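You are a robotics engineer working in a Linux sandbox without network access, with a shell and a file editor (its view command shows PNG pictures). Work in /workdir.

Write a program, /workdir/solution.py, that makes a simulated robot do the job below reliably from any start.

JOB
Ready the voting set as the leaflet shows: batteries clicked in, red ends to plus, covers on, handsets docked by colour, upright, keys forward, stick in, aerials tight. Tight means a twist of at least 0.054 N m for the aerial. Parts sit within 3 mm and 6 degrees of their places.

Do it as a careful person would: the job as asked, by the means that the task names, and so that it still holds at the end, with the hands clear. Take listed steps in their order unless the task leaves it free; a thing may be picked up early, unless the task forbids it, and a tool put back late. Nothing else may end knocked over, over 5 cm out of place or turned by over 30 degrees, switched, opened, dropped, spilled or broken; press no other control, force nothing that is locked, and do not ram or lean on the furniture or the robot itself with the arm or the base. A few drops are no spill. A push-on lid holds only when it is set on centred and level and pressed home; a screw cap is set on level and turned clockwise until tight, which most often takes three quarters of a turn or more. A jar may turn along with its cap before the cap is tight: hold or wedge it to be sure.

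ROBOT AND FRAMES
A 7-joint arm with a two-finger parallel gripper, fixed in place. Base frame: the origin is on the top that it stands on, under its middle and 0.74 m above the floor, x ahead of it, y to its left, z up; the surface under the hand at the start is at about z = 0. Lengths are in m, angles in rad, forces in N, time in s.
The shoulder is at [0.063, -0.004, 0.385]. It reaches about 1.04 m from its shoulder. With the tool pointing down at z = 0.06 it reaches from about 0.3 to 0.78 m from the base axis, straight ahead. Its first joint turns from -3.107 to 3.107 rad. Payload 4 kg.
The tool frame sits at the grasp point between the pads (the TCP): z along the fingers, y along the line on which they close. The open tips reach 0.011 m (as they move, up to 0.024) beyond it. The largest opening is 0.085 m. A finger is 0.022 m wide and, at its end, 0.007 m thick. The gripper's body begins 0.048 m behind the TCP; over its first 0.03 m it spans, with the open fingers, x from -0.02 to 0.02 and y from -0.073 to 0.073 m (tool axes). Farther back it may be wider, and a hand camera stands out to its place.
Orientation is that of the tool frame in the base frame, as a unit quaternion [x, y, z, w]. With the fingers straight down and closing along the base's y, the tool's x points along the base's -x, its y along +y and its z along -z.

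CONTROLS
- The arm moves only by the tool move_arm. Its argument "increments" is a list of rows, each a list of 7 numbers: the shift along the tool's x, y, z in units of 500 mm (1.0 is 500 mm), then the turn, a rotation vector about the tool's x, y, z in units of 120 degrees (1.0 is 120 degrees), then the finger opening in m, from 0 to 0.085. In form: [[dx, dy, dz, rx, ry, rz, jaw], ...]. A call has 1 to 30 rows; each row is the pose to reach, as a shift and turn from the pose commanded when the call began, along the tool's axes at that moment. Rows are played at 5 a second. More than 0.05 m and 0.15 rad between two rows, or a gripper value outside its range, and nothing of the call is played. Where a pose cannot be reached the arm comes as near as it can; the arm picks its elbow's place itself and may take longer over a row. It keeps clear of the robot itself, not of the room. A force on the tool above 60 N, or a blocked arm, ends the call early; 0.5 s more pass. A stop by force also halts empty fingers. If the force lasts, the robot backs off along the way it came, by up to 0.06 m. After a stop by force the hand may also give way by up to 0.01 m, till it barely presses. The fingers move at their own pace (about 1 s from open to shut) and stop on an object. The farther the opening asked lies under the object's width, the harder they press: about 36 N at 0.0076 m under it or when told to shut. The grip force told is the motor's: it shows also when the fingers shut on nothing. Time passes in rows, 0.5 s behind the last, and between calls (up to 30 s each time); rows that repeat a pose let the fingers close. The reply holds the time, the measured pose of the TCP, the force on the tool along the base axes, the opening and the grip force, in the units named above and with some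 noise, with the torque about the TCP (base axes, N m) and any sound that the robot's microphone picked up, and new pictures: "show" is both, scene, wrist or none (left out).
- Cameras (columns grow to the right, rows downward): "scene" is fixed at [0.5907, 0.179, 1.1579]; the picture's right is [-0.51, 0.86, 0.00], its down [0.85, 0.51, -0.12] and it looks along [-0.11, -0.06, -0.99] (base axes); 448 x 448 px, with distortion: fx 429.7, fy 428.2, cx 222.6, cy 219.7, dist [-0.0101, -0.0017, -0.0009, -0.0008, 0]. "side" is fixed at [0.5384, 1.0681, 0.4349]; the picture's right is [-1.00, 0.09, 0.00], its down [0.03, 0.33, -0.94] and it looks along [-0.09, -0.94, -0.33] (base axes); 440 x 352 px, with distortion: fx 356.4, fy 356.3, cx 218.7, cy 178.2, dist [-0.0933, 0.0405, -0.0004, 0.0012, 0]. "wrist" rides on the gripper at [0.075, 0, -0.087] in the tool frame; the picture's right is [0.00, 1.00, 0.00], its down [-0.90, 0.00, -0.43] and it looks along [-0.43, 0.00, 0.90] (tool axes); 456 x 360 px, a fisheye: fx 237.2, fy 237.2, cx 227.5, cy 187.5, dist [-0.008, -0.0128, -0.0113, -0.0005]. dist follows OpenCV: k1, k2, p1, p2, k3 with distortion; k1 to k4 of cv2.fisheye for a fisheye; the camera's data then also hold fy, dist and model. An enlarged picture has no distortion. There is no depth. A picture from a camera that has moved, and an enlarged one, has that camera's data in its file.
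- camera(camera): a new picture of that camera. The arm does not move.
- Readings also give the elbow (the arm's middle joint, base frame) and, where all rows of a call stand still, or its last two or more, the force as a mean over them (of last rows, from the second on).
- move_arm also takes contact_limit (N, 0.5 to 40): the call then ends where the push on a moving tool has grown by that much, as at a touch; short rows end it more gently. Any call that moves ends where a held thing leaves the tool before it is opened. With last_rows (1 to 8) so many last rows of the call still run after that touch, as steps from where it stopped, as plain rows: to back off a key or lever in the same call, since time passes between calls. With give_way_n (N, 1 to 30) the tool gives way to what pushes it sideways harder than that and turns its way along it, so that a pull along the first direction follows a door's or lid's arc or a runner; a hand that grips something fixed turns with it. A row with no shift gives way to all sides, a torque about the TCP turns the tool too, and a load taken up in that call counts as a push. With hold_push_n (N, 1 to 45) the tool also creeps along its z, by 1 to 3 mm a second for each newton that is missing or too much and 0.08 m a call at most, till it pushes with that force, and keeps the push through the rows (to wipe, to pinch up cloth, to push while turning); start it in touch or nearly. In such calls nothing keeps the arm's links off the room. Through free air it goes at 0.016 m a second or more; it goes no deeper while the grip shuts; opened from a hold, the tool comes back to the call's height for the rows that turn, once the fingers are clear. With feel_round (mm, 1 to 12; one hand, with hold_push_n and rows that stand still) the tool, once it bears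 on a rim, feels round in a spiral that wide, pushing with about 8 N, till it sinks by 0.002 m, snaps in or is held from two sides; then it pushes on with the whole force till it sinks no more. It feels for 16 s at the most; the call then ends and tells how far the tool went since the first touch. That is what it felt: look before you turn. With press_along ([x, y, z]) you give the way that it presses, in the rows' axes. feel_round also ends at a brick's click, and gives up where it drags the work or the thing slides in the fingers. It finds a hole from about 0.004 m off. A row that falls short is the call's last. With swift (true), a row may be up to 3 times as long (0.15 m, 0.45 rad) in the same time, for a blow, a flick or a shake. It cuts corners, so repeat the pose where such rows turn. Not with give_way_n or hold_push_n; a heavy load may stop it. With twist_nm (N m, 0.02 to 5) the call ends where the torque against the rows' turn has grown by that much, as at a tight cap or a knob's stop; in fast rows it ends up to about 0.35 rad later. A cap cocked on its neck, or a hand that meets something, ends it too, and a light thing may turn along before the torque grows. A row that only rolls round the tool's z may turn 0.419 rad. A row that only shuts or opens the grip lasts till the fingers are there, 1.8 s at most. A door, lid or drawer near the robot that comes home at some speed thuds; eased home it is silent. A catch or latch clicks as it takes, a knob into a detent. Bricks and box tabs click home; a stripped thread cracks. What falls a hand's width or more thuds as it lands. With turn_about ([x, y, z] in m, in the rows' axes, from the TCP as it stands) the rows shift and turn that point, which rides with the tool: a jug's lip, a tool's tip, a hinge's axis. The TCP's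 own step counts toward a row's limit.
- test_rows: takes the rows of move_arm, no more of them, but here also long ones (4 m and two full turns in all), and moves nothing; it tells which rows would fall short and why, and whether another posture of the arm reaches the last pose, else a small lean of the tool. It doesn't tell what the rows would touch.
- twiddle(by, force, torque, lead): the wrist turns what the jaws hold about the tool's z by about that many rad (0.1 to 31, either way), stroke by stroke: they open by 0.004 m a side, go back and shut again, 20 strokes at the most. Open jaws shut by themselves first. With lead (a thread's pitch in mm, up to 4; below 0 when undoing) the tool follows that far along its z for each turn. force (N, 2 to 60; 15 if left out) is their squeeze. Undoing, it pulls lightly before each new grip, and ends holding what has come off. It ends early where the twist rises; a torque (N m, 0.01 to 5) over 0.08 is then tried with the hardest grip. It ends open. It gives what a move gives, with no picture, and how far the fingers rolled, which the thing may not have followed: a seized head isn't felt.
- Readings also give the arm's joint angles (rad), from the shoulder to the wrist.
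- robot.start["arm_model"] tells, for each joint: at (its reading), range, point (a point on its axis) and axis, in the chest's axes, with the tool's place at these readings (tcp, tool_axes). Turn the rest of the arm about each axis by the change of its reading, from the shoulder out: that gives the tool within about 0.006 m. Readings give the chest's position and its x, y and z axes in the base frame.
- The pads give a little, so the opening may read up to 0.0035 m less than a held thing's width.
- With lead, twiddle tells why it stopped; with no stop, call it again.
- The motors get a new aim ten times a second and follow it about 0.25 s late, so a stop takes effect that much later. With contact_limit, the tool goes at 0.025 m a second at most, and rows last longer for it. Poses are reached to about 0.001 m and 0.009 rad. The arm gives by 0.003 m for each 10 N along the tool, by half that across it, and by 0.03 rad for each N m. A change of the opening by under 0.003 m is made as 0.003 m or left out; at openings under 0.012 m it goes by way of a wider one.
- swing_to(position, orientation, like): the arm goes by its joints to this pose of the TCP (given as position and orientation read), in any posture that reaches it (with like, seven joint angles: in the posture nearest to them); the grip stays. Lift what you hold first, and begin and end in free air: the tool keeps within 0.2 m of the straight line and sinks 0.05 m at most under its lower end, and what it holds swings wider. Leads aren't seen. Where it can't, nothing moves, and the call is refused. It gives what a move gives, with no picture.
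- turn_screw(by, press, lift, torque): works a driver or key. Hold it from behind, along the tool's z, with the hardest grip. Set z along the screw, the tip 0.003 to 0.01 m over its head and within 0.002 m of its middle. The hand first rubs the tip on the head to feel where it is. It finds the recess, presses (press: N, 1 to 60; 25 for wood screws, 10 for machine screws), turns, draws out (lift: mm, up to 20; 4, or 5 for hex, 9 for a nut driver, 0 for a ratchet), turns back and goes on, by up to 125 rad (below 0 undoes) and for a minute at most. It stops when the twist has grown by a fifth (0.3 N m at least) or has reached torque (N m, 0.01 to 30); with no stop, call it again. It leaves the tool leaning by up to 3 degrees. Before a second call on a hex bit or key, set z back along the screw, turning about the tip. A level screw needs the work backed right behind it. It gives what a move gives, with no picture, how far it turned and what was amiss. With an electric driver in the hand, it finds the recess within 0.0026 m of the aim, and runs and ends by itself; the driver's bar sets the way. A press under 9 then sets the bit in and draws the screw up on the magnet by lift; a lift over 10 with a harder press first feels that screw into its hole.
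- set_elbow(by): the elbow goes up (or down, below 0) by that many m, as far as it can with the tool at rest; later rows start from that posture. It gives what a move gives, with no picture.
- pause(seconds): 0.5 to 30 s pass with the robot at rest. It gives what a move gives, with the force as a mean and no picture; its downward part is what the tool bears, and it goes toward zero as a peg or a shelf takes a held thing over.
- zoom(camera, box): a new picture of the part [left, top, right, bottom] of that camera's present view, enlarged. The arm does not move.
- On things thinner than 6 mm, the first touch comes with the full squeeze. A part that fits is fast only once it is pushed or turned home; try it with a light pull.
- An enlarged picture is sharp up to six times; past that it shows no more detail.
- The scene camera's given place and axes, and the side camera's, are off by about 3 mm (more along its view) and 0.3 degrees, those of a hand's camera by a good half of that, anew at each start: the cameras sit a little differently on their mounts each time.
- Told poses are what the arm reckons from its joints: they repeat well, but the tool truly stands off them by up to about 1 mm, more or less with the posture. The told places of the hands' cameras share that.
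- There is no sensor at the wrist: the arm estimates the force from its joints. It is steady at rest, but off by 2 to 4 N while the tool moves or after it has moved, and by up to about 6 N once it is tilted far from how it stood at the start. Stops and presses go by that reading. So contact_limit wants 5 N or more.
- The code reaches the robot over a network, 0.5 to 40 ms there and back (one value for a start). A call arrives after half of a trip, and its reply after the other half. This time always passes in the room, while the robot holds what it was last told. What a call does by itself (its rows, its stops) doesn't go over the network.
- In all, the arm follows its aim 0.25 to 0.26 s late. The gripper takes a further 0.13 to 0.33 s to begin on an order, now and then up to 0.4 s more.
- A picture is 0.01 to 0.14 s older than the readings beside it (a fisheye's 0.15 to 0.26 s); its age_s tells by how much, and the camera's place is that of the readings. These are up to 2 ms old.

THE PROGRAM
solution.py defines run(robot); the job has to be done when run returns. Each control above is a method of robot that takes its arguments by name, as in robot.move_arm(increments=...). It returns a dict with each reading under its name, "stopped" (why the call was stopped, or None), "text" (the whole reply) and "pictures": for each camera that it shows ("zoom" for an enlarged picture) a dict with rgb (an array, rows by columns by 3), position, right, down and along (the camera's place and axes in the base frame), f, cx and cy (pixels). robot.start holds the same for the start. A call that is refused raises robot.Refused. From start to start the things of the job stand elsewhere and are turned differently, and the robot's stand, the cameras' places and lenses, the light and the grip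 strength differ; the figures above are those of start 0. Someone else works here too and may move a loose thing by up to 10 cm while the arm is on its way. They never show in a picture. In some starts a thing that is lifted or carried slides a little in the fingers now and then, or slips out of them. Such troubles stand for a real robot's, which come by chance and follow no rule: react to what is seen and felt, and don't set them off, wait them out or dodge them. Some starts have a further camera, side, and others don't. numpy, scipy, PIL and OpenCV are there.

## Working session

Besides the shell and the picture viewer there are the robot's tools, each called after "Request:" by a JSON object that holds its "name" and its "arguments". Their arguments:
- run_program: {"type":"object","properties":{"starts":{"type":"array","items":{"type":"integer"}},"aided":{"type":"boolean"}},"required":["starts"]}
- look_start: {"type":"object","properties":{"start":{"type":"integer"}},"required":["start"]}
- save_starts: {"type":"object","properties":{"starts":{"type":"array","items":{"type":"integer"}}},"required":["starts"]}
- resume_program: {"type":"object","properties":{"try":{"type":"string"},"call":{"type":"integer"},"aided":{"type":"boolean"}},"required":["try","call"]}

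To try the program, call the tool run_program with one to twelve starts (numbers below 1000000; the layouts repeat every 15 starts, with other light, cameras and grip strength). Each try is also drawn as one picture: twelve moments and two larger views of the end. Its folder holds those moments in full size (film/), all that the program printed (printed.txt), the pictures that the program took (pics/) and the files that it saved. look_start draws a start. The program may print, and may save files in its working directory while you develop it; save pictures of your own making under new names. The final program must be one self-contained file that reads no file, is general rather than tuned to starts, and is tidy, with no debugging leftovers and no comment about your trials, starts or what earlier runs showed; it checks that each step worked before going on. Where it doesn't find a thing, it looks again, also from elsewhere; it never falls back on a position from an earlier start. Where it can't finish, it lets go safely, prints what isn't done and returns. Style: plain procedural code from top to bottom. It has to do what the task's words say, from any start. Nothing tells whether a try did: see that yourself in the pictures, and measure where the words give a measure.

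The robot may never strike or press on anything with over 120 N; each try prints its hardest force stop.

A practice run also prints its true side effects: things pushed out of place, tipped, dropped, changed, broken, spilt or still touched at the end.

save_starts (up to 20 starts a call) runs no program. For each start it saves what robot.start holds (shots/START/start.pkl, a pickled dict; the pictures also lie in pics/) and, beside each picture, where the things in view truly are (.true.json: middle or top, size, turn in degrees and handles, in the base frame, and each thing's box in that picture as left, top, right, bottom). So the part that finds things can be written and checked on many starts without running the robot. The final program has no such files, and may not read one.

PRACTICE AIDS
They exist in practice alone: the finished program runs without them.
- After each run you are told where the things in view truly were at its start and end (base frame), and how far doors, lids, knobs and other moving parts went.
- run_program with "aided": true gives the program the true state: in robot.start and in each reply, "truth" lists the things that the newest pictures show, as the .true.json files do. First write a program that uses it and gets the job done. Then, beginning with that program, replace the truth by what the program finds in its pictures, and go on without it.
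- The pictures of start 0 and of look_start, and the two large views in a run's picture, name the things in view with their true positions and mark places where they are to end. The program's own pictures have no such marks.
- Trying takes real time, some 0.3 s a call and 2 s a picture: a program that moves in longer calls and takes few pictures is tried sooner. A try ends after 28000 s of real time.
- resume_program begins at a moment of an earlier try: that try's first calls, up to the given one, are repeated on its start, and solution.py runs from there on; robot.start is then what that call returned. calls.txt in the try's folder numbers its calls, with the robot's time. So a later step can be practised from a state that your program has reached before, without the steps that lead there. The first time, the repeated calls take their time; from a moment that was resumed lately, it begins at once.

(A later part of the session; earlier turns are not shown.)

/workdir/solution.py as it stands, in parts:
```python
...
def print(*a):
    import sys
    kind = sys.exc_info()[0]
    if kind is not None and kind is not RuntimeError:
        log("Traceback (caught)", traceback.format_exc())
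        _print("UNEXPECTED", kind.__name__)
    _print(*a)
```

Request:
{"name": "run_program", "arguments": {"starts": [161,173,174,175,176,177,178,179,180,181,182,183]}}

```text
start 161: the program ran to its end; ended at 1679 s after 1224 calls; force stops 0; side effects: none; picture: runs/060_start161/film.png
truly, at the start (base frame, m): voting dock middle [0.513, 0.015, 0.027], turned -144.0 degrees; blue voting handset middle [0.341, 0.106, 0.012], turned 122.0 degrees; green voting handset middle [0.229, -0.002, 0.012], turned -124.0 degrees; orange voting handset middle [0.391, 0.317, 0.012], turned -71.0 degrees; battery middle [0.466, 0.229, 0.007], turned 37.0 degrees; battery middle [0.482, 0.176, 0.007], turned -102.0 degrees; blue battery cover middle [0.782, 0.361, 0.006], turned 90.0 degrees; battery middle [0.752, 0.174, 0.007], turned 28.0 degrees; battery middle [0.565, 0.459, 0.007], turned 34.0 degrees; green battery cover middle [0.616, 0.196, 0.006], turned -45.0 degrees; battery middle [0.805, 0.15, 0.007], turned 35.0 degrees; battery middle [0.513, 0.35, 0.007], turned 136.0 degrees; orange battery cover middle [0.695, 0.244, 0.006], turned -114.0 degrees; aerial middle [0.364, -0.109, 0.05], turned -103.0 degrees; aerial middle [0.342, -0.206, 0.05], turned -103.0 degrees; receiver stick middle [0.353, -0.157, 0.035], turned -103.0 degrees
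truly, at the end (base frame, m): voting dock middle [0.513, 0.014, 0.027], turned -144.0 degrees; blue voting handset middle [0.569, 0.074, 0.083], turned -55.0 degrees; green voting handset middle [0.503, 0.027, 0.083], turned -56.0 degrees; orange voting handset middle [0.438, -0.02, 0.083], turned -56.0 degrees; battery middle [0.431, -0.026, 0.086], turned -144.0 degrees; battery middle [0.496, 0.022, 0.086], turned -144.0 degrees; blue battery cover middle [0.572, 0.069, 0.086], turned 89.0 degrees; battery middle [0.576, 0.079, 0.086], turned -144.0 degrees; battery middle [0.511, 0.032, 0.086], turned -144.0 degrees; green battery cover middle [0.507, 0.022, 0.086], turned 34.0 degrees; battery middle [0.562, 0.068, 0.086], turned 36.0 degrees; battery middle [0.446, -0.015, 0.086], turned -144.0 degrees; orange battery cover middle [0.442, -0.025, 0.086], turned -29.0 degrees; aerial middle [0.632, 0.049, 0.091], turned -51.0 degrees; aerial middle [0.442, -0.088, 0.091], turned 69.0 degrees; receiver stick middle [0.504, -0.041, 0.058], turned -145.0 degrees
batteries in the blue handset: the battery 3 slipped out of the fingers
batteries in the blue handset: the battery 3 slipped out of the fingers
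batteries in the blue handset: the battery 3 slipped out of the fingers
batteries in the blue handset: the battery 4 slipped out of the fingers
the right aerial: the aerial 2 slipped out of the fingers
The voting set is ready.

start 173: the program ran to its end; ended at 1381 s after 998 calls; force stops 0; side effects: none; picture: runs/060_start173/film.png
truly, at the start (base frame, m): voting dock middle [0.532, -0.01, 0.027], turned -136.0 degrees; blue voting handset middle [0.324, 0.155, 0.012], turned -116.0 degrees; green voting handset middle [0.2, 0.052, 0.012], turned -125.0 degrees; orange voting handset middle [0.452, 0.229, 0.012], turned -25.0 degrees; battery middle [0.586, 0.42, 0.007], turned 54.0 degrees; battery middle [0.644, 0.258, 0.007], turned 21.0 degrees; blue battery cover middle [0.826, 0.295, 0.006], turned 168.0 degrees; battery middle [0.492, 0.409, 0.007], turned 36.0 degrees; battery middle [0.54, 0.369, 0.007], turned 82.0 degrees; green battery cover middle [0.599, 0.189, 0.006], turned -137.0 degrees; battery middle [0.481, 0.32, 0.007], turned -30.0 degrees; battery middle [0.717, 0.296, 0.007], turned 56.0 degrees; orange battery cover middle [0.711, 0.134, 0.006], turned -86.0 degrees; aerial middle [0.343, -0.21, 0.05], turned -155.0 degrees; aerial middle [0.253, -0.253, 0.05], turned -155.0 degrees; receiver stick middle [0.298, -0.232, 0.035], turned -155.0 degrees
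truly, at the end (base frame, m): voting dock middle [0.532, -0.009, 0.027], turned -136.0 degrees; blue voting handset middle [0.579, 0.057, 0.083], turned -47.0 degrees; green voting handset middle [0.52, 0.002, 0.083], turned -49.0 degrees; orange voting handset middle [0.462, -0.054, 0.083], turned -49.0 degrees; battery middle [0.527, 0.007, 0.086], turned 43.0 degrees; battery middle [0.573, 0.05, 0.086], turned 43.0 degrees; blue battery cover middle [0.583, 0.053, 0.086], turned -130.0 degrees; battery middle [0.514, -0.005, 0.086], turned 43.0 degrees; battery middle [0.469, -0.048, 0.086], turned 44.0 degrees; green battery cover middle [0.524, -0.003, 0.086], turned -46.0 degrees; battery middle [0.456, -0.06, 0.086], turned 44.0 degrees; battery middle [0.586, 0.063, 0.086], turned 42.0 degrees; orange battery cover middle [0.466, -0.058, 0.086], turned -22.0 degrees; aerial middle [0.476, -0.12, 0.091], turned -133.0 degrees; aerial middle [0.645, 0.041, 0.091], turned -88.0 degrees; receiver stick middle [0.53, -0.066, 0.058], turned -136.0 degrees
The voting set is ready.

start 174: the program ran to its end; ended at 1470 s after 1021 calls; force stops 0; side effects: none; picture: runs/060_start174/film.png
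truly, at the start (base frame, m): voting dock middle [0.47, -0.031, 0.027], turned -118.0 degrees; blue voting handset middle [0.297, 0.038, 0.012], turned -120.0 degrees; green voting handset middle [0.201, -0.152, 0.012], turned -145.0 degrees; orange voting handset middle [0.33, 0.201, 0.012], turned -137.0 degrees; battery middle [0.401, 0.136, 0.007], turned -171.0 degrees; battery middle [0.872, 0.236, 0.007], turned 99.0 degrees; blue battery cover middle [0.686, 0.423, 0.006], turned -41.0 degrees; battery middle [0.69, 0.152, 0.007], turned -50.0 degrees; battery middle [0.689, 0.054, 0.007], turned 169.0 degrees; green battery cover middle [0.6, 0.122, 0.006], turned -132.0 degrees; battery middle [0.758, 0.165, 0.007], turned -34.0 degrees; battery middle [0.444, 0.336, 0.007], turned 85.0 degrees; orange battery cover middle [0.697, 0.233, 0.006], turned -142.0 degrees; aerial middle [0.344, -0.232, 0.05], turned -165.0 degrees; aerial middle [0.247, -0.257, 0.05], turned -165.0 degrees; receiver stick middle [0.296, -0.245, 0.035], turned -165.0 degrees
truly, at the end (base frame, m): voting dock middle [0.469, -0.031, 0.027], turned -118.0 degrees; blue voting handset middle [0.493, 0.047, 0.083], turned -31.0 degrees; green voting handset middle [0.456, -0.023, 0.083], turned -30.0 degrees; orange voting handset middle [0.418, -0.095, 0.083], turned -29.0 degrees; battery middle [0.423, -0.087, 0.086], turned -120.0 degrees; battery middle [0.49, 0.039, 0.086], turned 62.0 degrees; blue battery cover middle [0.499, 0.044, 0.086], turned -30.0 degrees; battery middle [0.46, -0.015, 0.086], turned -118.0 degrees; battery middle [0.498, 0.054, 0.086], turned -118.0 degrees; green battery cover middle [0.461, -0.026, 0.086], turned -63.0 degrees; battery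 middle [0.452, -0.031, 0.086], turned 163.0 degrees; battery middle [0.414, -0.103, 0.086], turned 62.0 degrees; orange battery cover middle [0.424, -0.097, 0.086], turned -54.0 degrees; aerial middle [0.451, -0.154, 0.091], turned -156.0 degrees; aerial middle [0.562, 0.052, 0.091], turned -155.0 degrees; receiver stick middle [0.486, -0.085, 0.058], turned -119.0 degrees
The voting set is ready.

start 175: the program ran to its end; ended at 1439 s after 1024 calls; force stops 0; side effects: none; picture: runs/060_start175/film.png
truly, at the start (base frame, m): voting dock middle [0.38, -0.117, 0.027], turned -116.0 degrees; blue voting handset middle [0.229, 0.023, 0.012], turned -22.0 degrees; green voting handset middle [0.099, -0.201, 0.012], turned -114.0 degrees; orange voting handset middle [0.293, 0.122, 0.012], turned 108.0 degrees; battery middle [0.422, 0.089, 0.007], turned -31.0 degrees; battery middle [0.397, 0.37, 0.007], turned -179.0 degrees; blue battery cover middle [0.69, 0.236, 0.006], turned -137.0 degrees; battery middle [0.413, 0.27, 0.007], turned 168.0 degrees; battery middle [0.566, 0.385, 0.007], turned -23.0 degrees; green battery cover middle [0.509, 0.067, 0.006], turned -149.0 degrees; battery middle [0.609, 0.037, 0.007], turned -48.0 degrees; battery middle [0.603, 0.159, 0.007], turned 162.0 degrees; orange battery cover middle [0.7, 0.109, 0.006], turned 161.0 degrees; aerial middle [0.25, -0.304, 0.05], turned -129.0 degrees; aerial middle [0.187, -0.382, 0.05], turned -129.0 degrees; receiver stick middle [0.219, -0.343, 0.035], turned -129.0 degrees
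truly, at the end (base frame, m): voting dock middle [0.38, -0.117, 0.027], turned -116.0 degrees; blue voting handset middle [0.402, -0.038, 0.083], turned -26.0 degrees; green voting handset middle [0.366, -0.109, 0.083], turned -26.0 degrees; orange voting handset middle [0.331, -0.181, 0.083], turned -26.0 degrees; battery middle [0.362, -0.118, 0.086], turned -115.0 degrees; battery middle [0.328, -0.19, 0.086], turned 63.0 degrees; blue battery cover middle [0.407, -0.041, 0.086], turned -6.0 degrees; battery middle [0.336, -0.174, 0.086], turned -113.0 degrees; battery middle [0.37, -0.101, 0.086], turned -115.0 degrees; green battery cover middle [0.371, -0.112, 0.086], turned 151.0 degrees; battery middle [0.398, -0.047, 0.086], turned -114.0 degrees; battery middle [0.406, -0.03, 0.086], turned -114.0 degrees; orange battery cover middle [0.337, -0.184, 0.086], turned -17.0 degrees; aerial middle [0.47, -0.03, 0.091], turned -26.0 degrees; aerial middle [0.366, -0.24, 0.091], turned -70.0 degrees; receiver stick middle [0.399, -0.17, 0.058], turned -117.0 degrees
batteries in the green handset: the battery 1 was not between the fingers
docking the blue handset: the blue handset slipped out of the fingers
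The voting set is ready.

start 176: the program ran to its end; ended at 1472 s after 1066 calls; force stops 0; side effects: none; picture: runs/060_start176/film.png
truly, at the start (base frame, m): voting dock middle [0.513, 0.015, 0.027], turned -144.0 degrees; blue voting handset middle [0.341, 0.106, 0.012], turned 122.0 degrees; green voting handset middle [0.229, -0.002, 0.012], turned -124.0 degrees; orange voting handset middle [0.391, 0.317, 0.012], turned -71.0 degrees; battery middle [0.466, 0.229, 0.007], turned 37.0 degrees; battery middle [0.482, 0.176, 0.007], turned -102.0 degrees; blue battery cover middle [0.782, 0.361, 0.006], turned 90.0 degrees; battery middle [0.752, 0.174, 0.007], turned 28.0 degrees; battery middle [0.565, 0.459, 0.007], turned 34.0 degrees; green battery cover middle [0.616, 0.196, 0.006], turned -45.0 degrees; battery middle [0.805, 0.15, 0.007], turned 35.0 degrees; battery middle [0.513, 0.35, 0.007], turned 136.0 degrees; orange battery cover middle [0.695, 0.244, 0.006], turned -114.0 degrees; aerial middle [0.364, -0.109, 0.05], turned -103.0 degrees; aerial middle [0.342, -0.206, 0.05], turned -103.0 degrees; receiver stick middle [0.353, -0.157, 0.035], turned -103.0 degrees
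truly, at the end (base frame, m): voting dock middle [0.512, 0.014, 0.027], turned -145.0 degrees; blue voting handset middle [0.569, 0.073, 0.083], turned -55.0 degrees; green voting handset middle [0.504, 0.027, 0.083], turned -55.0 degrees; orange voting handset middle [0.439, -0.019, 0.083], turned -56.0 degrees; battery middle [0.431, -0.025, 0.086], turned 35.0 degrees; battery middle [0.496, 0.021, 0.086], turned -144.0 degrees; blue battery cover middle [0.573, 0.068, 0.086], turned 125.0 degrees; battery middle [0.577, 0.077, 0.086], turned -144.0 degrees; battery middle [0.511, 0.031, 0.086], turned -11.0 degrees; green battery cover middle [0.507, 0.022, 0.086], turned 26.0 degrees; battery middle [0.562, 0.067, 0.086], turned -142.0 degrees; battery middle [0.446, -0.015, 0.086], turned 31.0 degrees; orange battery cover middle [0.442, -0.024, 0.086], turned -87.0 degrees; aerial middle [0.632, 0.047, 0.091], turned -52.0 degrees; aerial middle [0.441, -0.088, 0.091], turned -97.0 degrees; receiver stick middle [0.502, -0.042, 0.058], turned -145.0 degrees
batteries in the green handset: the battery 5 slipped out of the fingers
docking the orange handset: the orange handset slipped out of the fingers
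The voting set is ready.

start 177: the program ran to its end; ended at 1467 s after 1032 calls; force stops 0; side effects: none; picture: runs/060_start177/film.png
truly, at the start (base frame, m): voting dock middle [0.443, -0.006, 0.027], turned -135.0 degrees; blue voting handset middle [0.349, 0.077, 0.012], turned -138.0 degrees; green voting handset middle [0.195, 0.046, 0.012], turned -147.0 degrees; orange voting handset middle [0.399, 0.28, 0.012], turned -165.0 degrees; battery middle [0.667, 0.077, 0.007], turned -30.0 degrees; battery middle [0.582, 0.458, 0.007], turned 46.0 degrees; blue battery cover middle [0.777, 0.406, 0.006], turned -102.0 degrees; battery middle [0.836, 0.181, 0.007], turned 166.0 degrees; battery middle [0.609, 0.241, 0.007], turned 46.0 degrees; green battery cover middle [0.607, 0.153, 0.006], turned -110.0 degrees; battery middle [0.478, 0.2, 0.007], turned 0.0 degrees; battery middle [0.42, 0.156, 0.007], turned 16.0 degrees; orange battery cover middle [0.715, 0.189, 0.006], turned -111.0 degrees; aerial middle [0.324, -0.181, 0.05], turned -152.0 degrees; aerial middle [0.235, -0.228, 0.05], turned -152.0 degrees; receiver stick middle [0.279, -0.205, 0.035], turned -152.0 degrees
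truly, at the end (base frame, m): voting dock middle [0.443, -0.007, 0.027], turned -136.0 degrees; blue voting handset middle [0.489, 0.06, 0.083], turned -46.0 degrees; green voting handset middle [0.433, 0.005, 0.083], turned -46.0 degrees; orange voting handset middle [0.375, -0.051, 0.083], turned -45.0 degrees; battery middle [0.44, 0.011, 0.086], turned -131.0 degrees; battery middle [0.427, -0.002, 0.086], turned 41.0 degrees; blue battery cover middle [0.494, 0.055, 0.086], turned -46.0 degrees; battery middle [0.496, 0.066, 0.086], turned -135.0 degrees; battery middle [0.483, 0.053, 0.086], turned 42.0 degrees; green battery cover middle [0.437, 0.0, 0.086], turned -46.0 degrees; battery middle [0.369, -0.058, 0.086], turned 44.0 degrees; battery middle [0.381, -0.045, 0.086], turned 10.0 degrees; orange battery cover middle [0.379, -0.056, 0.086], turned -52.0 degrees; aerial middle [0.389, -0.119, 0.091], turned -134.0 degrees; aerial middle [0.556, 0.045, 0.091], turned -134.0 degrees; receiver stick middle [0.443, -0.063, 0.058], turned -135.0 degrees
The voting set is ready.

start 178: the program ran to its end; ended at 1579 s after 1188 calls; force stops 0; side effects: none; picture: runs/060_start178/film.png
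truly, at the start (base frame, m): voting dock middle [0.399, -0.008, 0.027], turned -150.0 degrees; blue voting handset middle [0.31, 0.113, 0.012], turned -133.0 degrees; green voting handset middle [0.17, 0.138, 0.012], turned -168.0 degrees; orange voting handset middle [0.344, 0.262, 0.012], turned -124.0 degrees; battery middle [0.792, 0.236, 0.007], turned 143.0 degrees; battery middle [0.29, 0.378, 0.007], turned -164.0 degrees; blue battery cover middle [0.686, 0.462, 0.006], turned 157.0 degrees; battery middle [0.478, 0.426, 0.007], turned -88.0 degrees; battery middle [0.699, 0.091, 0.007], turned -159.0 degrees; green battery cover middle [0.535, 0.182, 0.006], turned -94.0 degrees; battery middle [0.723, 0.17, 0.007], turned 41.0 degrees; battery middle [0.263, 0.182, 0.007], turned 150.0 degrees; orange battery cover middle [0.621, 0.126, 0.006], turned -150.0 degrees; aerial middle [0.27, -0.168, 0.05], turned -165.0 degrees; aerial middle [0.173, -0.194, 0.05], turned -165.0 degrees; receiver stick middle [0.221, -0.181, 0.035], turned -165.0 degrees
truly, at the end (base frame, m): voting dock middle [0.399, -0.007, 0.027], turned -149.0 degrees; blue voting handset middle [0.46, 0.048, 0.083], turned -59.0 degrees; green voting handset middle [0.39, 0.007, 0.083], turned -60.0 degrees; orange voting handset middle [0.322, -0.034, 0.083], turned -59.0 degrees; battery middle [0.467, 0.052, 0.086], turned -139.0 degrees; battery middle [0.315, -0.039, 0.086], turned -145.0 degrees; blue battery cover middle [0.463, 0.042, 0.086], turned 71.0 degrees; battery middle [0.398, 0.011, 0.086], turned -120.0 degrees; battery middle [0.452, 0.042, 0.086], turned 30.0 degrees; green battery cover middle [0.393, 0.002, 0.086], turned -36.0 degrees; battery middle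 [0.383, 0.002, 0.086], turned -149.0 degrees; battery middle [0.33, -0.03, 0.086], turned -147.0 degrees; orange battery cover middle [0.325, -0.04, 0.086], turned -63.0 degrees; aerial middle [0.32, -0.103, 0.091], turned -56.0 degrees; aerial middle [0.521, 0.017, 0.091], turned -99.0 degrees; receiver stick middle [0.385, -0.062, 0.058], turned -149.0 degrees
batteries in the blue handset: the battery 3 cannot be brought to its place in this grip
batteries in the blue handset: the battery 3 cannot be brought to its place in this grip
The voting set is ready.

start 179: the program ran to its end; ended at 1436 s after 1002 calls; force stops 0; side effects: none; picture: runs/060_start179/film.png
truly, at the start (base frame, m): voting dock middle [0.384, -0.076, 0.027], turned -134.0 degrees; blue voting handset middle [0.21, 0.012, 0.012], turned 124.0 degrees; green voting handset middle [0.129, -0.153, 0.012], turned -111.0 degrees; orange voting handset middle [0.326, 0.178, 0.012], turned -55.0 degrees; battery middle [0.656, 0.323, 0.007], turned -11.0 degrees; battery middle [0.69, 0.022, 0.007], turned -74.0 degrees; blue battery cover middle [0.838, 0.203, 0.006], turned -168.0 degrees; battery middle [0.419, 0.372, 0.007], turned 34.0 degrees; battery middle [0.533, 0.021, 0.007], turned -54.0 degrees; green battery cover middle [0.606, 0.073, 0.006], turned -145.0 degrees; battery middle [0.502, 0.359, 0.007], turned -161.0 degrees; battery middle [0.489, 0.442, 0.007], turned 12.0 degrees; orange battery cover middle [0.64, 0.199, 0.006], turned -68.0 degrees; aerial middle [0.291, -0.25, 0.05], turned -169.0 degrees; aerial middle [0.193, -0.27, 0.05], turned -169.0 degrees; receiver stick middle [0.242, -0.26, 0.035], turned -169.0 degrees
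truly, at the end (base frame, m): voting dock middle [0.383, -0.076, 0.027], turned -134.0 degrees; blue voting handset middle [0.429, -0.008, 0.083], turned -46.0 degrees; green voting handset middle [0.372, -0.065, 0.083], turned -45.0 degrees; orange voting handset middle [0.317, -0.122, 0.083], turned -45.0 degrees; battery middle [0.378, -0.059, 0.086], turned 46.0 degrees; battery middle [0.423, -0.014, 0.086], turned -134.0 degrees; blue battery cover middle [0.433, -0.012, 0.086], turned 6.0 degrees; battery middle [0.311, -0.128, 0.086], turned -129.0 degrees; battery middle [0.435, -0.002, 0.086], turned -134.0 degrees; green battery cover middle [0.376, -0.069, 0.086], turned 127.0 degrees; battery middle [0.323, -0.116, 0.086], turned -134.0 degrees; battery middle [0.366, -0.072, 0.086], turned 46.0 degrees; orange battery cover middle [0.321, -0.126, 0.086], turned -116.0 degrees; aerial middle [0.331, -0.189, 0.091], turned -132.0 degrees; aerial middle [0.495, -0.022, 0.091], turned -88.0 degrees; receiver stick middle [0.384, -0.133, 0.058], turned -135.0 degrees
The voting set is ready.

start 180: the program ran to its end; ended at 1463 s after 1066 calls; force stops 0; side effects: none; picture: runs/060_start180/film.png
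truly, at the start (base frame, m): voting dock middle [0.385, -0.044, 0.027], turned -134.0 degrees; blue voting handset middle [0.234, 0.08, 0.012], turned 129.0 degrees; green voting handset middle [0.123, -0.135, 0.012], turned -114.0 degrees; orange voting handset middle [0.316, 0.168, 0.012], turned 9.0 degrees; battery middle [0.668, 0.247, 0.007], turned -132.0 degrees; battery middle [0.626, 0.201, 0.007], turned 114.0 degrees; blue battery cover middle [0.815, 0.184, 0.006], turned -168.0 degrees; battery middle [0.557, 0.448, 0.007], turned -89.0 degrees; battery middle [0.425, 0.394, 0.007], turned 67.0 degrees; green battery cover middle [0.536, 0.13, 0.006], turned -140.0 degrees; battery middle [0.53, -0.037, 0.007], turned -110.0 degrees; battery middle [0.391, 0.285, 0.007], turned 140.0 degrees; orange battery cover middle [0.612, 0.069, 0.006], turned -119.0 degrees; aerial middle [0.231, -0.161, 0.05], turned -127.0 degrees; aerial middle [0.171, -0.241, 0.05], turned -127.0 degrees; receiver stick middle [0.201, -0.201, 0.035], turned -127.0 degrees
truly, at the end (base frame, m): voting dock middle [0.385, -0.044, 0.027], turned -134.0 degrees; blue voting handset middle [0.429, 0.024, 0.083], turned -46.0 degrees; green voting handset middle [0.373, -0.034, 0.083], turned -46.0 degrees; orange voting handset middle [0.318, -0.091, 0.083], turned -44.0 degrees; battery middle [0.436, 0.03, 0.086], turned 46.0 degrees; battery middle [0.367, -0.041, 0.086], turned -134.0 degrees; blue battery cover middle [0.433, 0.02, 0.086], turned -60.0 degrees; battery middle [0.38, -0.028, 0.086], turned -9.0 degrees; battery middle [0.324, -0.085, 0.086], turned 47.0 degrees; green battery cover middle [0.378, -0.038, 0.086], turned 136.0 degrees; battery middle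 [0.423, 0.017, 0.086], turned 46.0 degrees; battery middle [0.312, -0.098, 0.086], turned 47.0 degrees; orange battery cover middle [0.322, -0.095, 0.086], turned -135.0 degrees; aerial middle [0.496, 0.011, 0.091], turned -87.0 degrees; aerial middle [0.334, -0.158, 0.091], turned -42.0 degrees; receiver stick middle [0.386, -0.101, 0.058], turned -134.0 degrees
The voting set is ready.

start 181: the program ran to its end; ended at 1396 s after 987 calls; force stops 0; side effects: none; picture: runs/060_start181/film.png
truly, at the start (base frame, m): voting dock middle [0.399, -0.06, 0.027], turned -134.0 degrees; blue voting handset middle [0.269, -0.001, 0.012], turned -154.0 degrees; green voting handset middle [0.153, -0.148, 0.012], turned -149.0 degrees; orange voting handset middle [0.387, 0.119, 0.012], turned -135.0 degrees; battery middle [0.555, 0.467, 0.007], turned -142.0 degrees; battery middle [0.454, 0.382, 0.007], turned -83.0 degrees; blue battery cover middle [0.749, 0.225, 0.006], turned -170.0 degrees; battery middle [0.314, 0.141, 0.007], turned -59.0 degrees; battery middle [0.678, 0.363, 0.007], turned -31.0 degrees; green battery cover middle [0.609, 0.044, 0.006], turned -156.0 degrees; battery middle [0.696, -0.046, 0.007], turned -13.0 degrees; battery middle [0.21, 0.076, 0.007], turned -137.0 degrees; orange battery cover middle [0.71, 0.122, 0.006], turned -117.0 degrees; aerial middle [0.254, -0.221, 0.05], turned -128.0 degrees; aerial middle [0.192, -0.3, 0.05], turned -128.0 degrees; receiver stick middle [0.223, -0.26, 0.035], turned -128.0 degrees
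truly, at the end (base frame, m): voting dock middle [0.4, -0.06, 0.027], turned -134.0 degrees; blue voting handset middle [0.445, 0.009, 0.083], turned -43.0 degrees; green voting handset middle [0.389, -0.049, 0.083], turned -45.0 degrees; orange voting handset middle [0.333, -0.105, 0.083], turned -45.0 degrees; battery middle [0.395, -0.043, 0.086], turned -134.0 degrees; battery middle [0.34, -0.099, 0.086], turned 46.0 degrees; blue battery cover middle [0.449, 0.004, 0.086], turned -36.0 degrees; battery middle [0.327, -0.112, 0.086], turned 46.0 degrees; battery middle [0.383, -0.056, 0.086], turned 46.0 degrees; green battery cover middle [0.393, -0.054, 0.086], turned -61.0 degrees; battery middle [0.439, 0.002, 0.086], turned -133.0 degrees; battery middle [0.452, 0.015, 0.086], turned 46.0 degrees; orange battery cover middle [0.337, -0.11, 0.086], turned 46.0 degrees; aerial middle [0.512, -0.005, 0.091], turned -86.0 degrees; aerial middle [0.349, -0.173, 0.091], turned -86.0 degrees; receiver stick middle [0.401, -0.116, 0.058], turned -134.0 degrees
The voting set is ready.

start 182: the program ran to its end; ended at 1448 s after 1062 calls; force stops 0; side effects: none; picture: runs/060_start182/film.png
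truly, at the start (base frame, m): voting dock middle [0.488, 0.038, 0.027], turned 28.0 degrees; blue voting handset middle [0.361, 0.136, 0.012], turned -140.0 degrees; green voting handset middle [0.216, 0.164, 0.012], turned -106.0 degrees; orange voting handset middle [0.472, 0.241, 0.012], turned -141.0 degrees; battery middle [0.466, 0.362, 0.007], turned -128.0 degrees; battery middle [0.874, 0.329, 0.007], turned -164.0 degrees; blue battery cover middle [0.65, 0.304, 0.006], turned 24.0 degrees; battery middle [0.601, 0.499, 0.007], turned -92.0 degrees; battery middle [0.665, 0.144, 0.007], turned -131.0 degrees; green battery cover middle [0.599, 0.212, 0.006], turned -66.0 degrees; battery middle [0.345, 0.359, 0.007], turned 101.0 degrees; battery middle [0.29, 0.256, 0.007], turned 75.0 degrees; orange battery cover middle [0.788, 0.218, 0.006], turned -139.0 degrees; aerial middle [0.4, -0.14, 0.05], turned -154.0 degrees; aerial middle [0.311, -0.184, 0.05], turned -154.0 degrees; receiver stick middle [0.356, -0.162, 0.035], turned -154.0 degrees
truly, at the end (base frame, m): voting dock middle [0.489, 0.038, 0.027], turned 29.0 degrees; blue voting handset middle [0.427, -0.014, 0.083], turned 116.0 degrees; green voting handset middle [0.497, 0.024, 0.083], turned 116.0 degrees; orange voting handset middle [0.566, 0.063, 0.083], turned 119.0 degrees; battery middle [0.574, 0.067, 0.086], turned -152.0 degrees; battery middle [0.419, -0.018, 0.086], turned -151.0 degrees; blue battery cover middle [0.424, -0.009, 0.086], turned 23.0 degrees; battery middle [0.434, -0.009, 0.086], turned -151.0 degrees; battery middle [0.489, 0.02, 0.086], turned -151.0 degrees; green battery cover middle [0.494, 0.029, 0.086], turned 140.0 degrees; battery middle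 [0.558, 0.059, 0.086], turned -152.0 degrees; battery middle [0.505, 0.029, 0.086], turned -151.0 degrees; orange battery cover middle [0.564, 0.068, 0.086], turned 30.0 degrees; aerial middle [0.571, 0.131, 0.091], turned -106.0 degrees; aerial middle [0.366, 0.019, 0.091], turned -150.0 degrees; receiver stick middle [0.505, 0.093, 0.058], turned -151.0 degrees
batteries in the blue handset: the battery 2 slipped out of the fingers
The voting set is ready.

start 183: the program ran to its end; ended at 1481 s after 1062 calls; force stops 0; side effects: none; picture: runs/060_start183/film.png
truly, at the start (base frame, m): voting dock middle [0.46, -0.028, 0.027], turned 35.0 degrees; blue voting handset middle [0.286, 0.04, 0.012], turned -74.0 degrees; green voting handset middle [0.183, -0.053, 0.012], turned -132.0 degrees; orange voting handset middle [0.386, 0.138, 0.012], turned -62.0 degrees; battery middle [0.602, 0.069, 0.007], turned -54.0 degrees; battery middle [0.455, 0.403, 0.007], turned 177.0 degrees; blue battery cover middle [0.784, 0.194, 0.006], turned 87.0 degrees; battery middle [0.35, 0.273, 0.007], turned -50.0 degrees; battery middle [0.547, 0.393, 0.007], turned -178.0 degrees; green battery cover middle [0.562, 0.154, 0.006], turned -116.0 degrees; battery middle [0.428, 0.283, 0.007], turned -141.0 degrees; battery middle [0.679, 0.175, 0.007], turned -170.0 degrees; orange battery cover middle [0.734, 0.29, 0.006], turned 79.0 degrees; aerial middle [0.238, -0.186, 0.05], turned -124.0 degrees; aerial middle [0.183, -0.269, 0.05], turned -124.0 degrees; receiver stick middle [0.211, -0.228, 0.035], turned -124.0 degrees
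truly, at the end (base frame, m): voting dock middle [0.46, -0.027, 0.027], turned 35.0 degrees; blue voting handset middle [0.404, -0.085, 0.083], turned 125.0 degrees; green voting handset middle [0.47, -0.04, 0.083], turned 125.0 degrees; orange voting handset middle [0.535, 0.005, 0.083], turned 122.0 degrees; battery middle [0.411, -0.08, 0.086], turned 36.0 degrees; battery middle [0.477, -0.034, 0.086], turned -146.0 degrees; blue battery cover middle [0.4, -0.08, 0.086], turned -62.0 degrees; battery middle [0.543, 0.011, 0.086], turned -145.0 degrees; battery middle [0.396, -0.09, 0.086], turned 35.0 degrees; green battery cover middle [0.466, -0.035, 0.086], turned 115.0 degrees; battery middle [0.528, 0.001, 0.086], turned -145.0 degrees; battery middle [0.462, -0.045, 0.086], turned 35.0 degrees; orange battery cover middle [0.532, 0.01, 0.086], turned 2.0 degrees; aerial middle [0.34, -0.059, 0.091], turned -8.0 degrees; aerial middle [0.532, 0.074, 0.091], turned 37.0 degrees; receiver stick middle [0.47, 0.029, 0.058], turned 35.0 degrees
The voting set is ready.
```

```bash
cd /workdir/dev && cat build.sh && ./build.sh final && cd .. && wc -l solution.py && python3 -c "import ast;ast.parse(open('solution.py').read());print('ok')" && cmp solution.py dev/final.py && grep -n "open(\|pickle\|np.save\|imwrite\|truth" solution.py | head; df -h /workdir | tail -1
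```

```text
#!/bin/bash
cd /workdir/dev
cat p1_geometry.py p2_arm.py p3_vision.py p4_space.py p5_plans.py p6_looking.py p6b_fallen.py p7_handling.py p8_job.py > final.py
if [ "$1" = final ]; then cp final.py ../solution.py; else (cat final.py; echo; echo "_EXTRA = '${EXTRA}'.split()"; cat tail_dev.py $1) > ../solution.py; fi
python3 -m py_compile ../solution.py && wc -l final.py; python3 -m pyflakes final.py 2>/dev/null
true
2556 final.py
2556 solution.py
ok
/dev/vda        252G   44G   38G  54% /
```

```bash
cd /workdir && sed -n 1,120p solution.py; echo ......; tail -120 solution.py
```

```text
"""Readies the voting set: batteries, covers, handsets, receiver stick, aerials.

Poses are 4 x 4 matrices in the base frame; lengths are in m, angles in rad.
"""
import itertools

import cv2
import numpy as np
from scipy.spatial import ConvexHull
from scipy.spatial.transform import Rotation

MM = 0.001
DEG = np.pi / 180
X, Y, Z = np.eye(3)
COLOURS = ("orange", "green", "blue")

bot = {}      # the robot, its last readings and its calibration
world = {}    # name -> what is known about that thing


# ---------------------------------------------------------------- poses

def unit(v):
    return np.asarray(v, float) / (np.linalg.norm(v) + 1e-12)


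def pose(R=None, p=(0, 0, 0)):
    T = np.eye(4)
    if R is not None:
        T[:3, :3] = R
    T[:3, 3] = p
    return T


def shift(x=0.0, y=0.0, z=0.0):
    return pose(None, (x, y, z))


def turn(axis, angle=1.0):
    return pose(cv2.Rodrigues(np.asarray(axis, float) * angle)[0])


def inverse(T):
    return pose(T[:3, :3].T, -T[:3, :3].T @ T[:3, 3])


def apply(T, points):
    return np.asarray(points, float) @ T[:3, :3].T + T[:3, 3]


def moved(T, v):
    return shift(*v) @ T


def flat(x, y, z, yaw):
    return shift(x, y, z) @ turn(Z, yaw)


def yaw_of(T):
    return np.arctan2(T[1, 0], T[0, 0])


def rotvec(R):
    return Rotation.from_matrix(R[:3, :3]).as_rotvec()


def gap(A, B):
    """Distance and angle between two poses."""
    return np.linalg.norm(A[:3, 3] - B[:3, 3]), np.linalg.norm(rotvec(inverse(A) @ B))


def between(A, B, t):
    T = A @ turn(rotvec(inverse(A) @ B), t)
    T[:3, 3] = (1 - t) * A[:3, 3] + t * B[:3, 3]
    return T


def levelled(T):
    """The nearest pose in which a thing rests on one of its faces."""
    k = np.argmax(np.abs(T[2, :3]))
    axis = np.cross(T[:3, k] * np.sign(T[2, k]), Z)
    return pose(turn(unit(axis), np.arcsin(np.linalg.norm(axis)))[:3, :3] @ T[:3, :3], T[:3, 3])


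def hand_down(p, yaw, pitch=0.0, roll=0.0):
    """Tool pose with the camera's side toward yaw; pitch swings the fingers toward that side."""
    return flat(*p, yaw) @ turn(X, np.pi) @ turn(Y, pitch) @ turn(X, roll)


# ---------------------------------------------------------------- shapes (given in mm)
# A shape is a list of convex parts, each a set of points and a radius of rounding.

def box(x0, x1, y0, y1, z0, z1, r=0.0):
    corners = itertools.product((x0 + r, x1 - r), (y0 + r, y1 - r), (z0 + r, z1 - r))
    return np.array(list(corners), float) * MM, r * MM


def patch(x, y, length, width, z=0.0):
    return box(x - length / 2, x + length / 2, y - width / 2, y + width / 2, z, z)


def rod(axis, rings, r=0.0):
    """A round part along an axis, through rings of (place, diameter)."""
    a = np.linspace(0, 2 * np.pi, 24, endpoint=False)
    points = [np.roll([s, (d / 2 - r) * np.cos(t), (d / 2 - r) * np.sin(t)], axis) for s, d in rings for t in a]
    return np.array(points) * MM, r * MM


def tip_reach(width):
    """How far the finger tips stand beyond the TCP at this opening."""
    return np.sqrt(0.05715 ** 2 - (width / 2 - 0.006) ** 2) - 0.03298


def pad(width, side):
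    tip, y = tip_reach(width) / MM, width / 2 / MM
    rim = [(s * (11 - 3.6 + 3.6 * np.cos(a)), tip - 3.6 + 3.6 * np.sin(a))
           for s in (1, -1) for a in np.linspace(0, np.pi / 2, 5)]
    rim += [(11, tip - 36), (-11, tip - 36)]
    return np.array([(x, side * d, z) for x, z in rim for d in (y, y + 6.6)]) * MM, 0.0

......
        return
    need("dock")
    loose = [name for name in names("aerial") if not world[name]["home"] and world[name]["pose"] is not None]
    if not loose:
        trouble("no further aerial has been found")
    name = min(loose, key=lambda name: np.linalg.norm(world[name]["pose"][:2, 3]))

    def goals():
        return [(world["dock"]["pose"] @ flat(*stud + 0.0515 * Z, a * DEG), 0) for a in range(0, 360, 45)]

    fetch(name, LEVEL, straight, goals)
    regard()
    goal = enter(goals, 0.003)
    level = (goal @ inverse(bot["held"]))[2, 3]
    if press(level - 0.006, 3) < level - 0.0045:
        nudge(0.03 * Z, stride=0.01)
        trouble(f"the {name} misses its stud")
    bot["holds"] = None
    turned, stops, why = 0.0, 0, ""
    while stops < 2 and turned < 40 and "nothing" not in why:
        rolled, why = twiddle(15, 0.1 if stops else 0.08)
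        turned += rolled + 0.2
        stops = 0 if "twist" not in why else 1 + stops * (rolled < 0.5)
    if stops < 2 or turned < 15:
        if "nothing" not in why:
            twiddle(-min(turned + 3, 31), 0.3)
        set_jaw(0.002)
        bot["holds"] = name
        nudge(0.03 * Z, stride=0.005, contact_limit=10)
        trouble(f"the {name} does not screw on")
    set_jaw(0.024)
    put_home(name, moved(goal, -0.0045 * Z), "dock")
    nudge(0.055 * Z, stride=0.015)


def put_right():
    """Clicks in or leaves what has fallen into its place, and sets down on the table what else lies awry."""
    for name in sorted((name for name in world if world[name]["odd"] and world[name]["pose"] is not None),
                       key=lambda name: -extent(name)[1]):
        thing = world[name]
        for handset in names("handset") if thing["kind"] == "battery" and thing["balked"] < 2 else ():
            for k, (cell, _) in enumerate(cells(handset) if world[handset]["pose"] is not None else ()):
                off = inverse(cell) @ thing["pose"]
                if np.linalg.norm(off[:3, 3] - 0.004 * Z) < 0.005 and off[0, 0] > 0.98 and thing["odd"]:
                    look_into(handset)
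                    click_battery(name, handset, cells(handset)[k][0], bot["snaps"])
        if model_of(name) == "handset" and thing["top known"] and world["dock"]["pose"] is not None:
            if np.all(np.less(gap(thing["pose"], slot(thing["colour"])), (0.004, 0.15))):
                put_home(name, slot(thing["colour"]), "dock")
        if thing["odd"]:
            move_aside(name)


def get_ready():
    if not bot["calibrated"]:
        need("dock", "leaflet")
        calibrate()
        align_scene()
        bot["calibrated"] = True


def work():
    """Goes through the steps; after trouble it frees the hand, looks again and takes up what is not done."""
    steps = [("finding the things", get_ready)]
    steps += [(f"batteries in the {colour} handset", fit_battery, f"{colour} handset", count)
              for colour in COLOURS for count in (1, 2)]
    steps += [(f"the {colour} cover", fit_cover, colour) for colour in COLOURS]
    steps += [("bringing the dock within reach", draw_dock_near)]
    steps += [(f"docking the {colour} handset", dock_handset, colour) for colour in COLOURS]
    steps += [("the stick", plug_stick), ("the left aerial", screw_aerial, STUDS[0]),
              ("the right aerial", screw_aerial, STUDS[1])]
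    left, setbacks = steps, []
    while left and setbacks.count(len(left)) < 12:
        try:
            free_hand()
            survey()
            put_right()
            for k, (_, step, *arguments) in enumerate(steps):
                left = steps[k:] if len(steps) - k < len(left) else left
                step(*arguments)
            left = []
        except Exception as why:
            print(f"{left[0][0]}: {why}")
            setbacks.append(len(left))
    return [step[0] for step in left]


def finish():
    """Leaves the hand empty and clear of the things."""
    try:
        free_hand()
        park(bot["table"])
    except Exception as why:
        print(f"clearing the hand: {why}")
        if bot["holds"]:
            nudge(-bot["tool"][2, 3] * Z, stride=0.005, contact_limit=6)
            let_go()
            back_off()


def run(robot):
    world.clear()
    bot.clear()
    bot.update({"robot": robot, "holds": None, "snaps": 0, "misses": [], "bumps": [], "jaw": 0.085,
                "gain": 1.0, "scene gain": 1.0, "mount error": LEVEL, "scene error": np.zeros(3), "calibrated": False})
    note(robot.start)
    read_arm_model(robot.start)
    add("leaflet", "leaflet", "print")
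    add("dock", "dock", "dark")
    for kind, colour in itertools.product(("handset", "cover"), COLOURS):
        add(f"{colour} {kind}", kind, colour)
    for number in range(1, 7):
        add(f"battery {number}", "battery", "yellow")
    for name in ("rack", "holder", "stick", "aerial 1", "aerial 2"):
        add(name, name.split()[0], PAINT[name.split()[0]])
    first_look(robot.start["pictures"])
    nudge(max(0.45 - bot["tool"][2, 3], 0) * Z)
    left = work()
    finish()
    print("Not done: " + "; ".join(dict.fromkeys(left)) if left else "The voting set is ready.")
```

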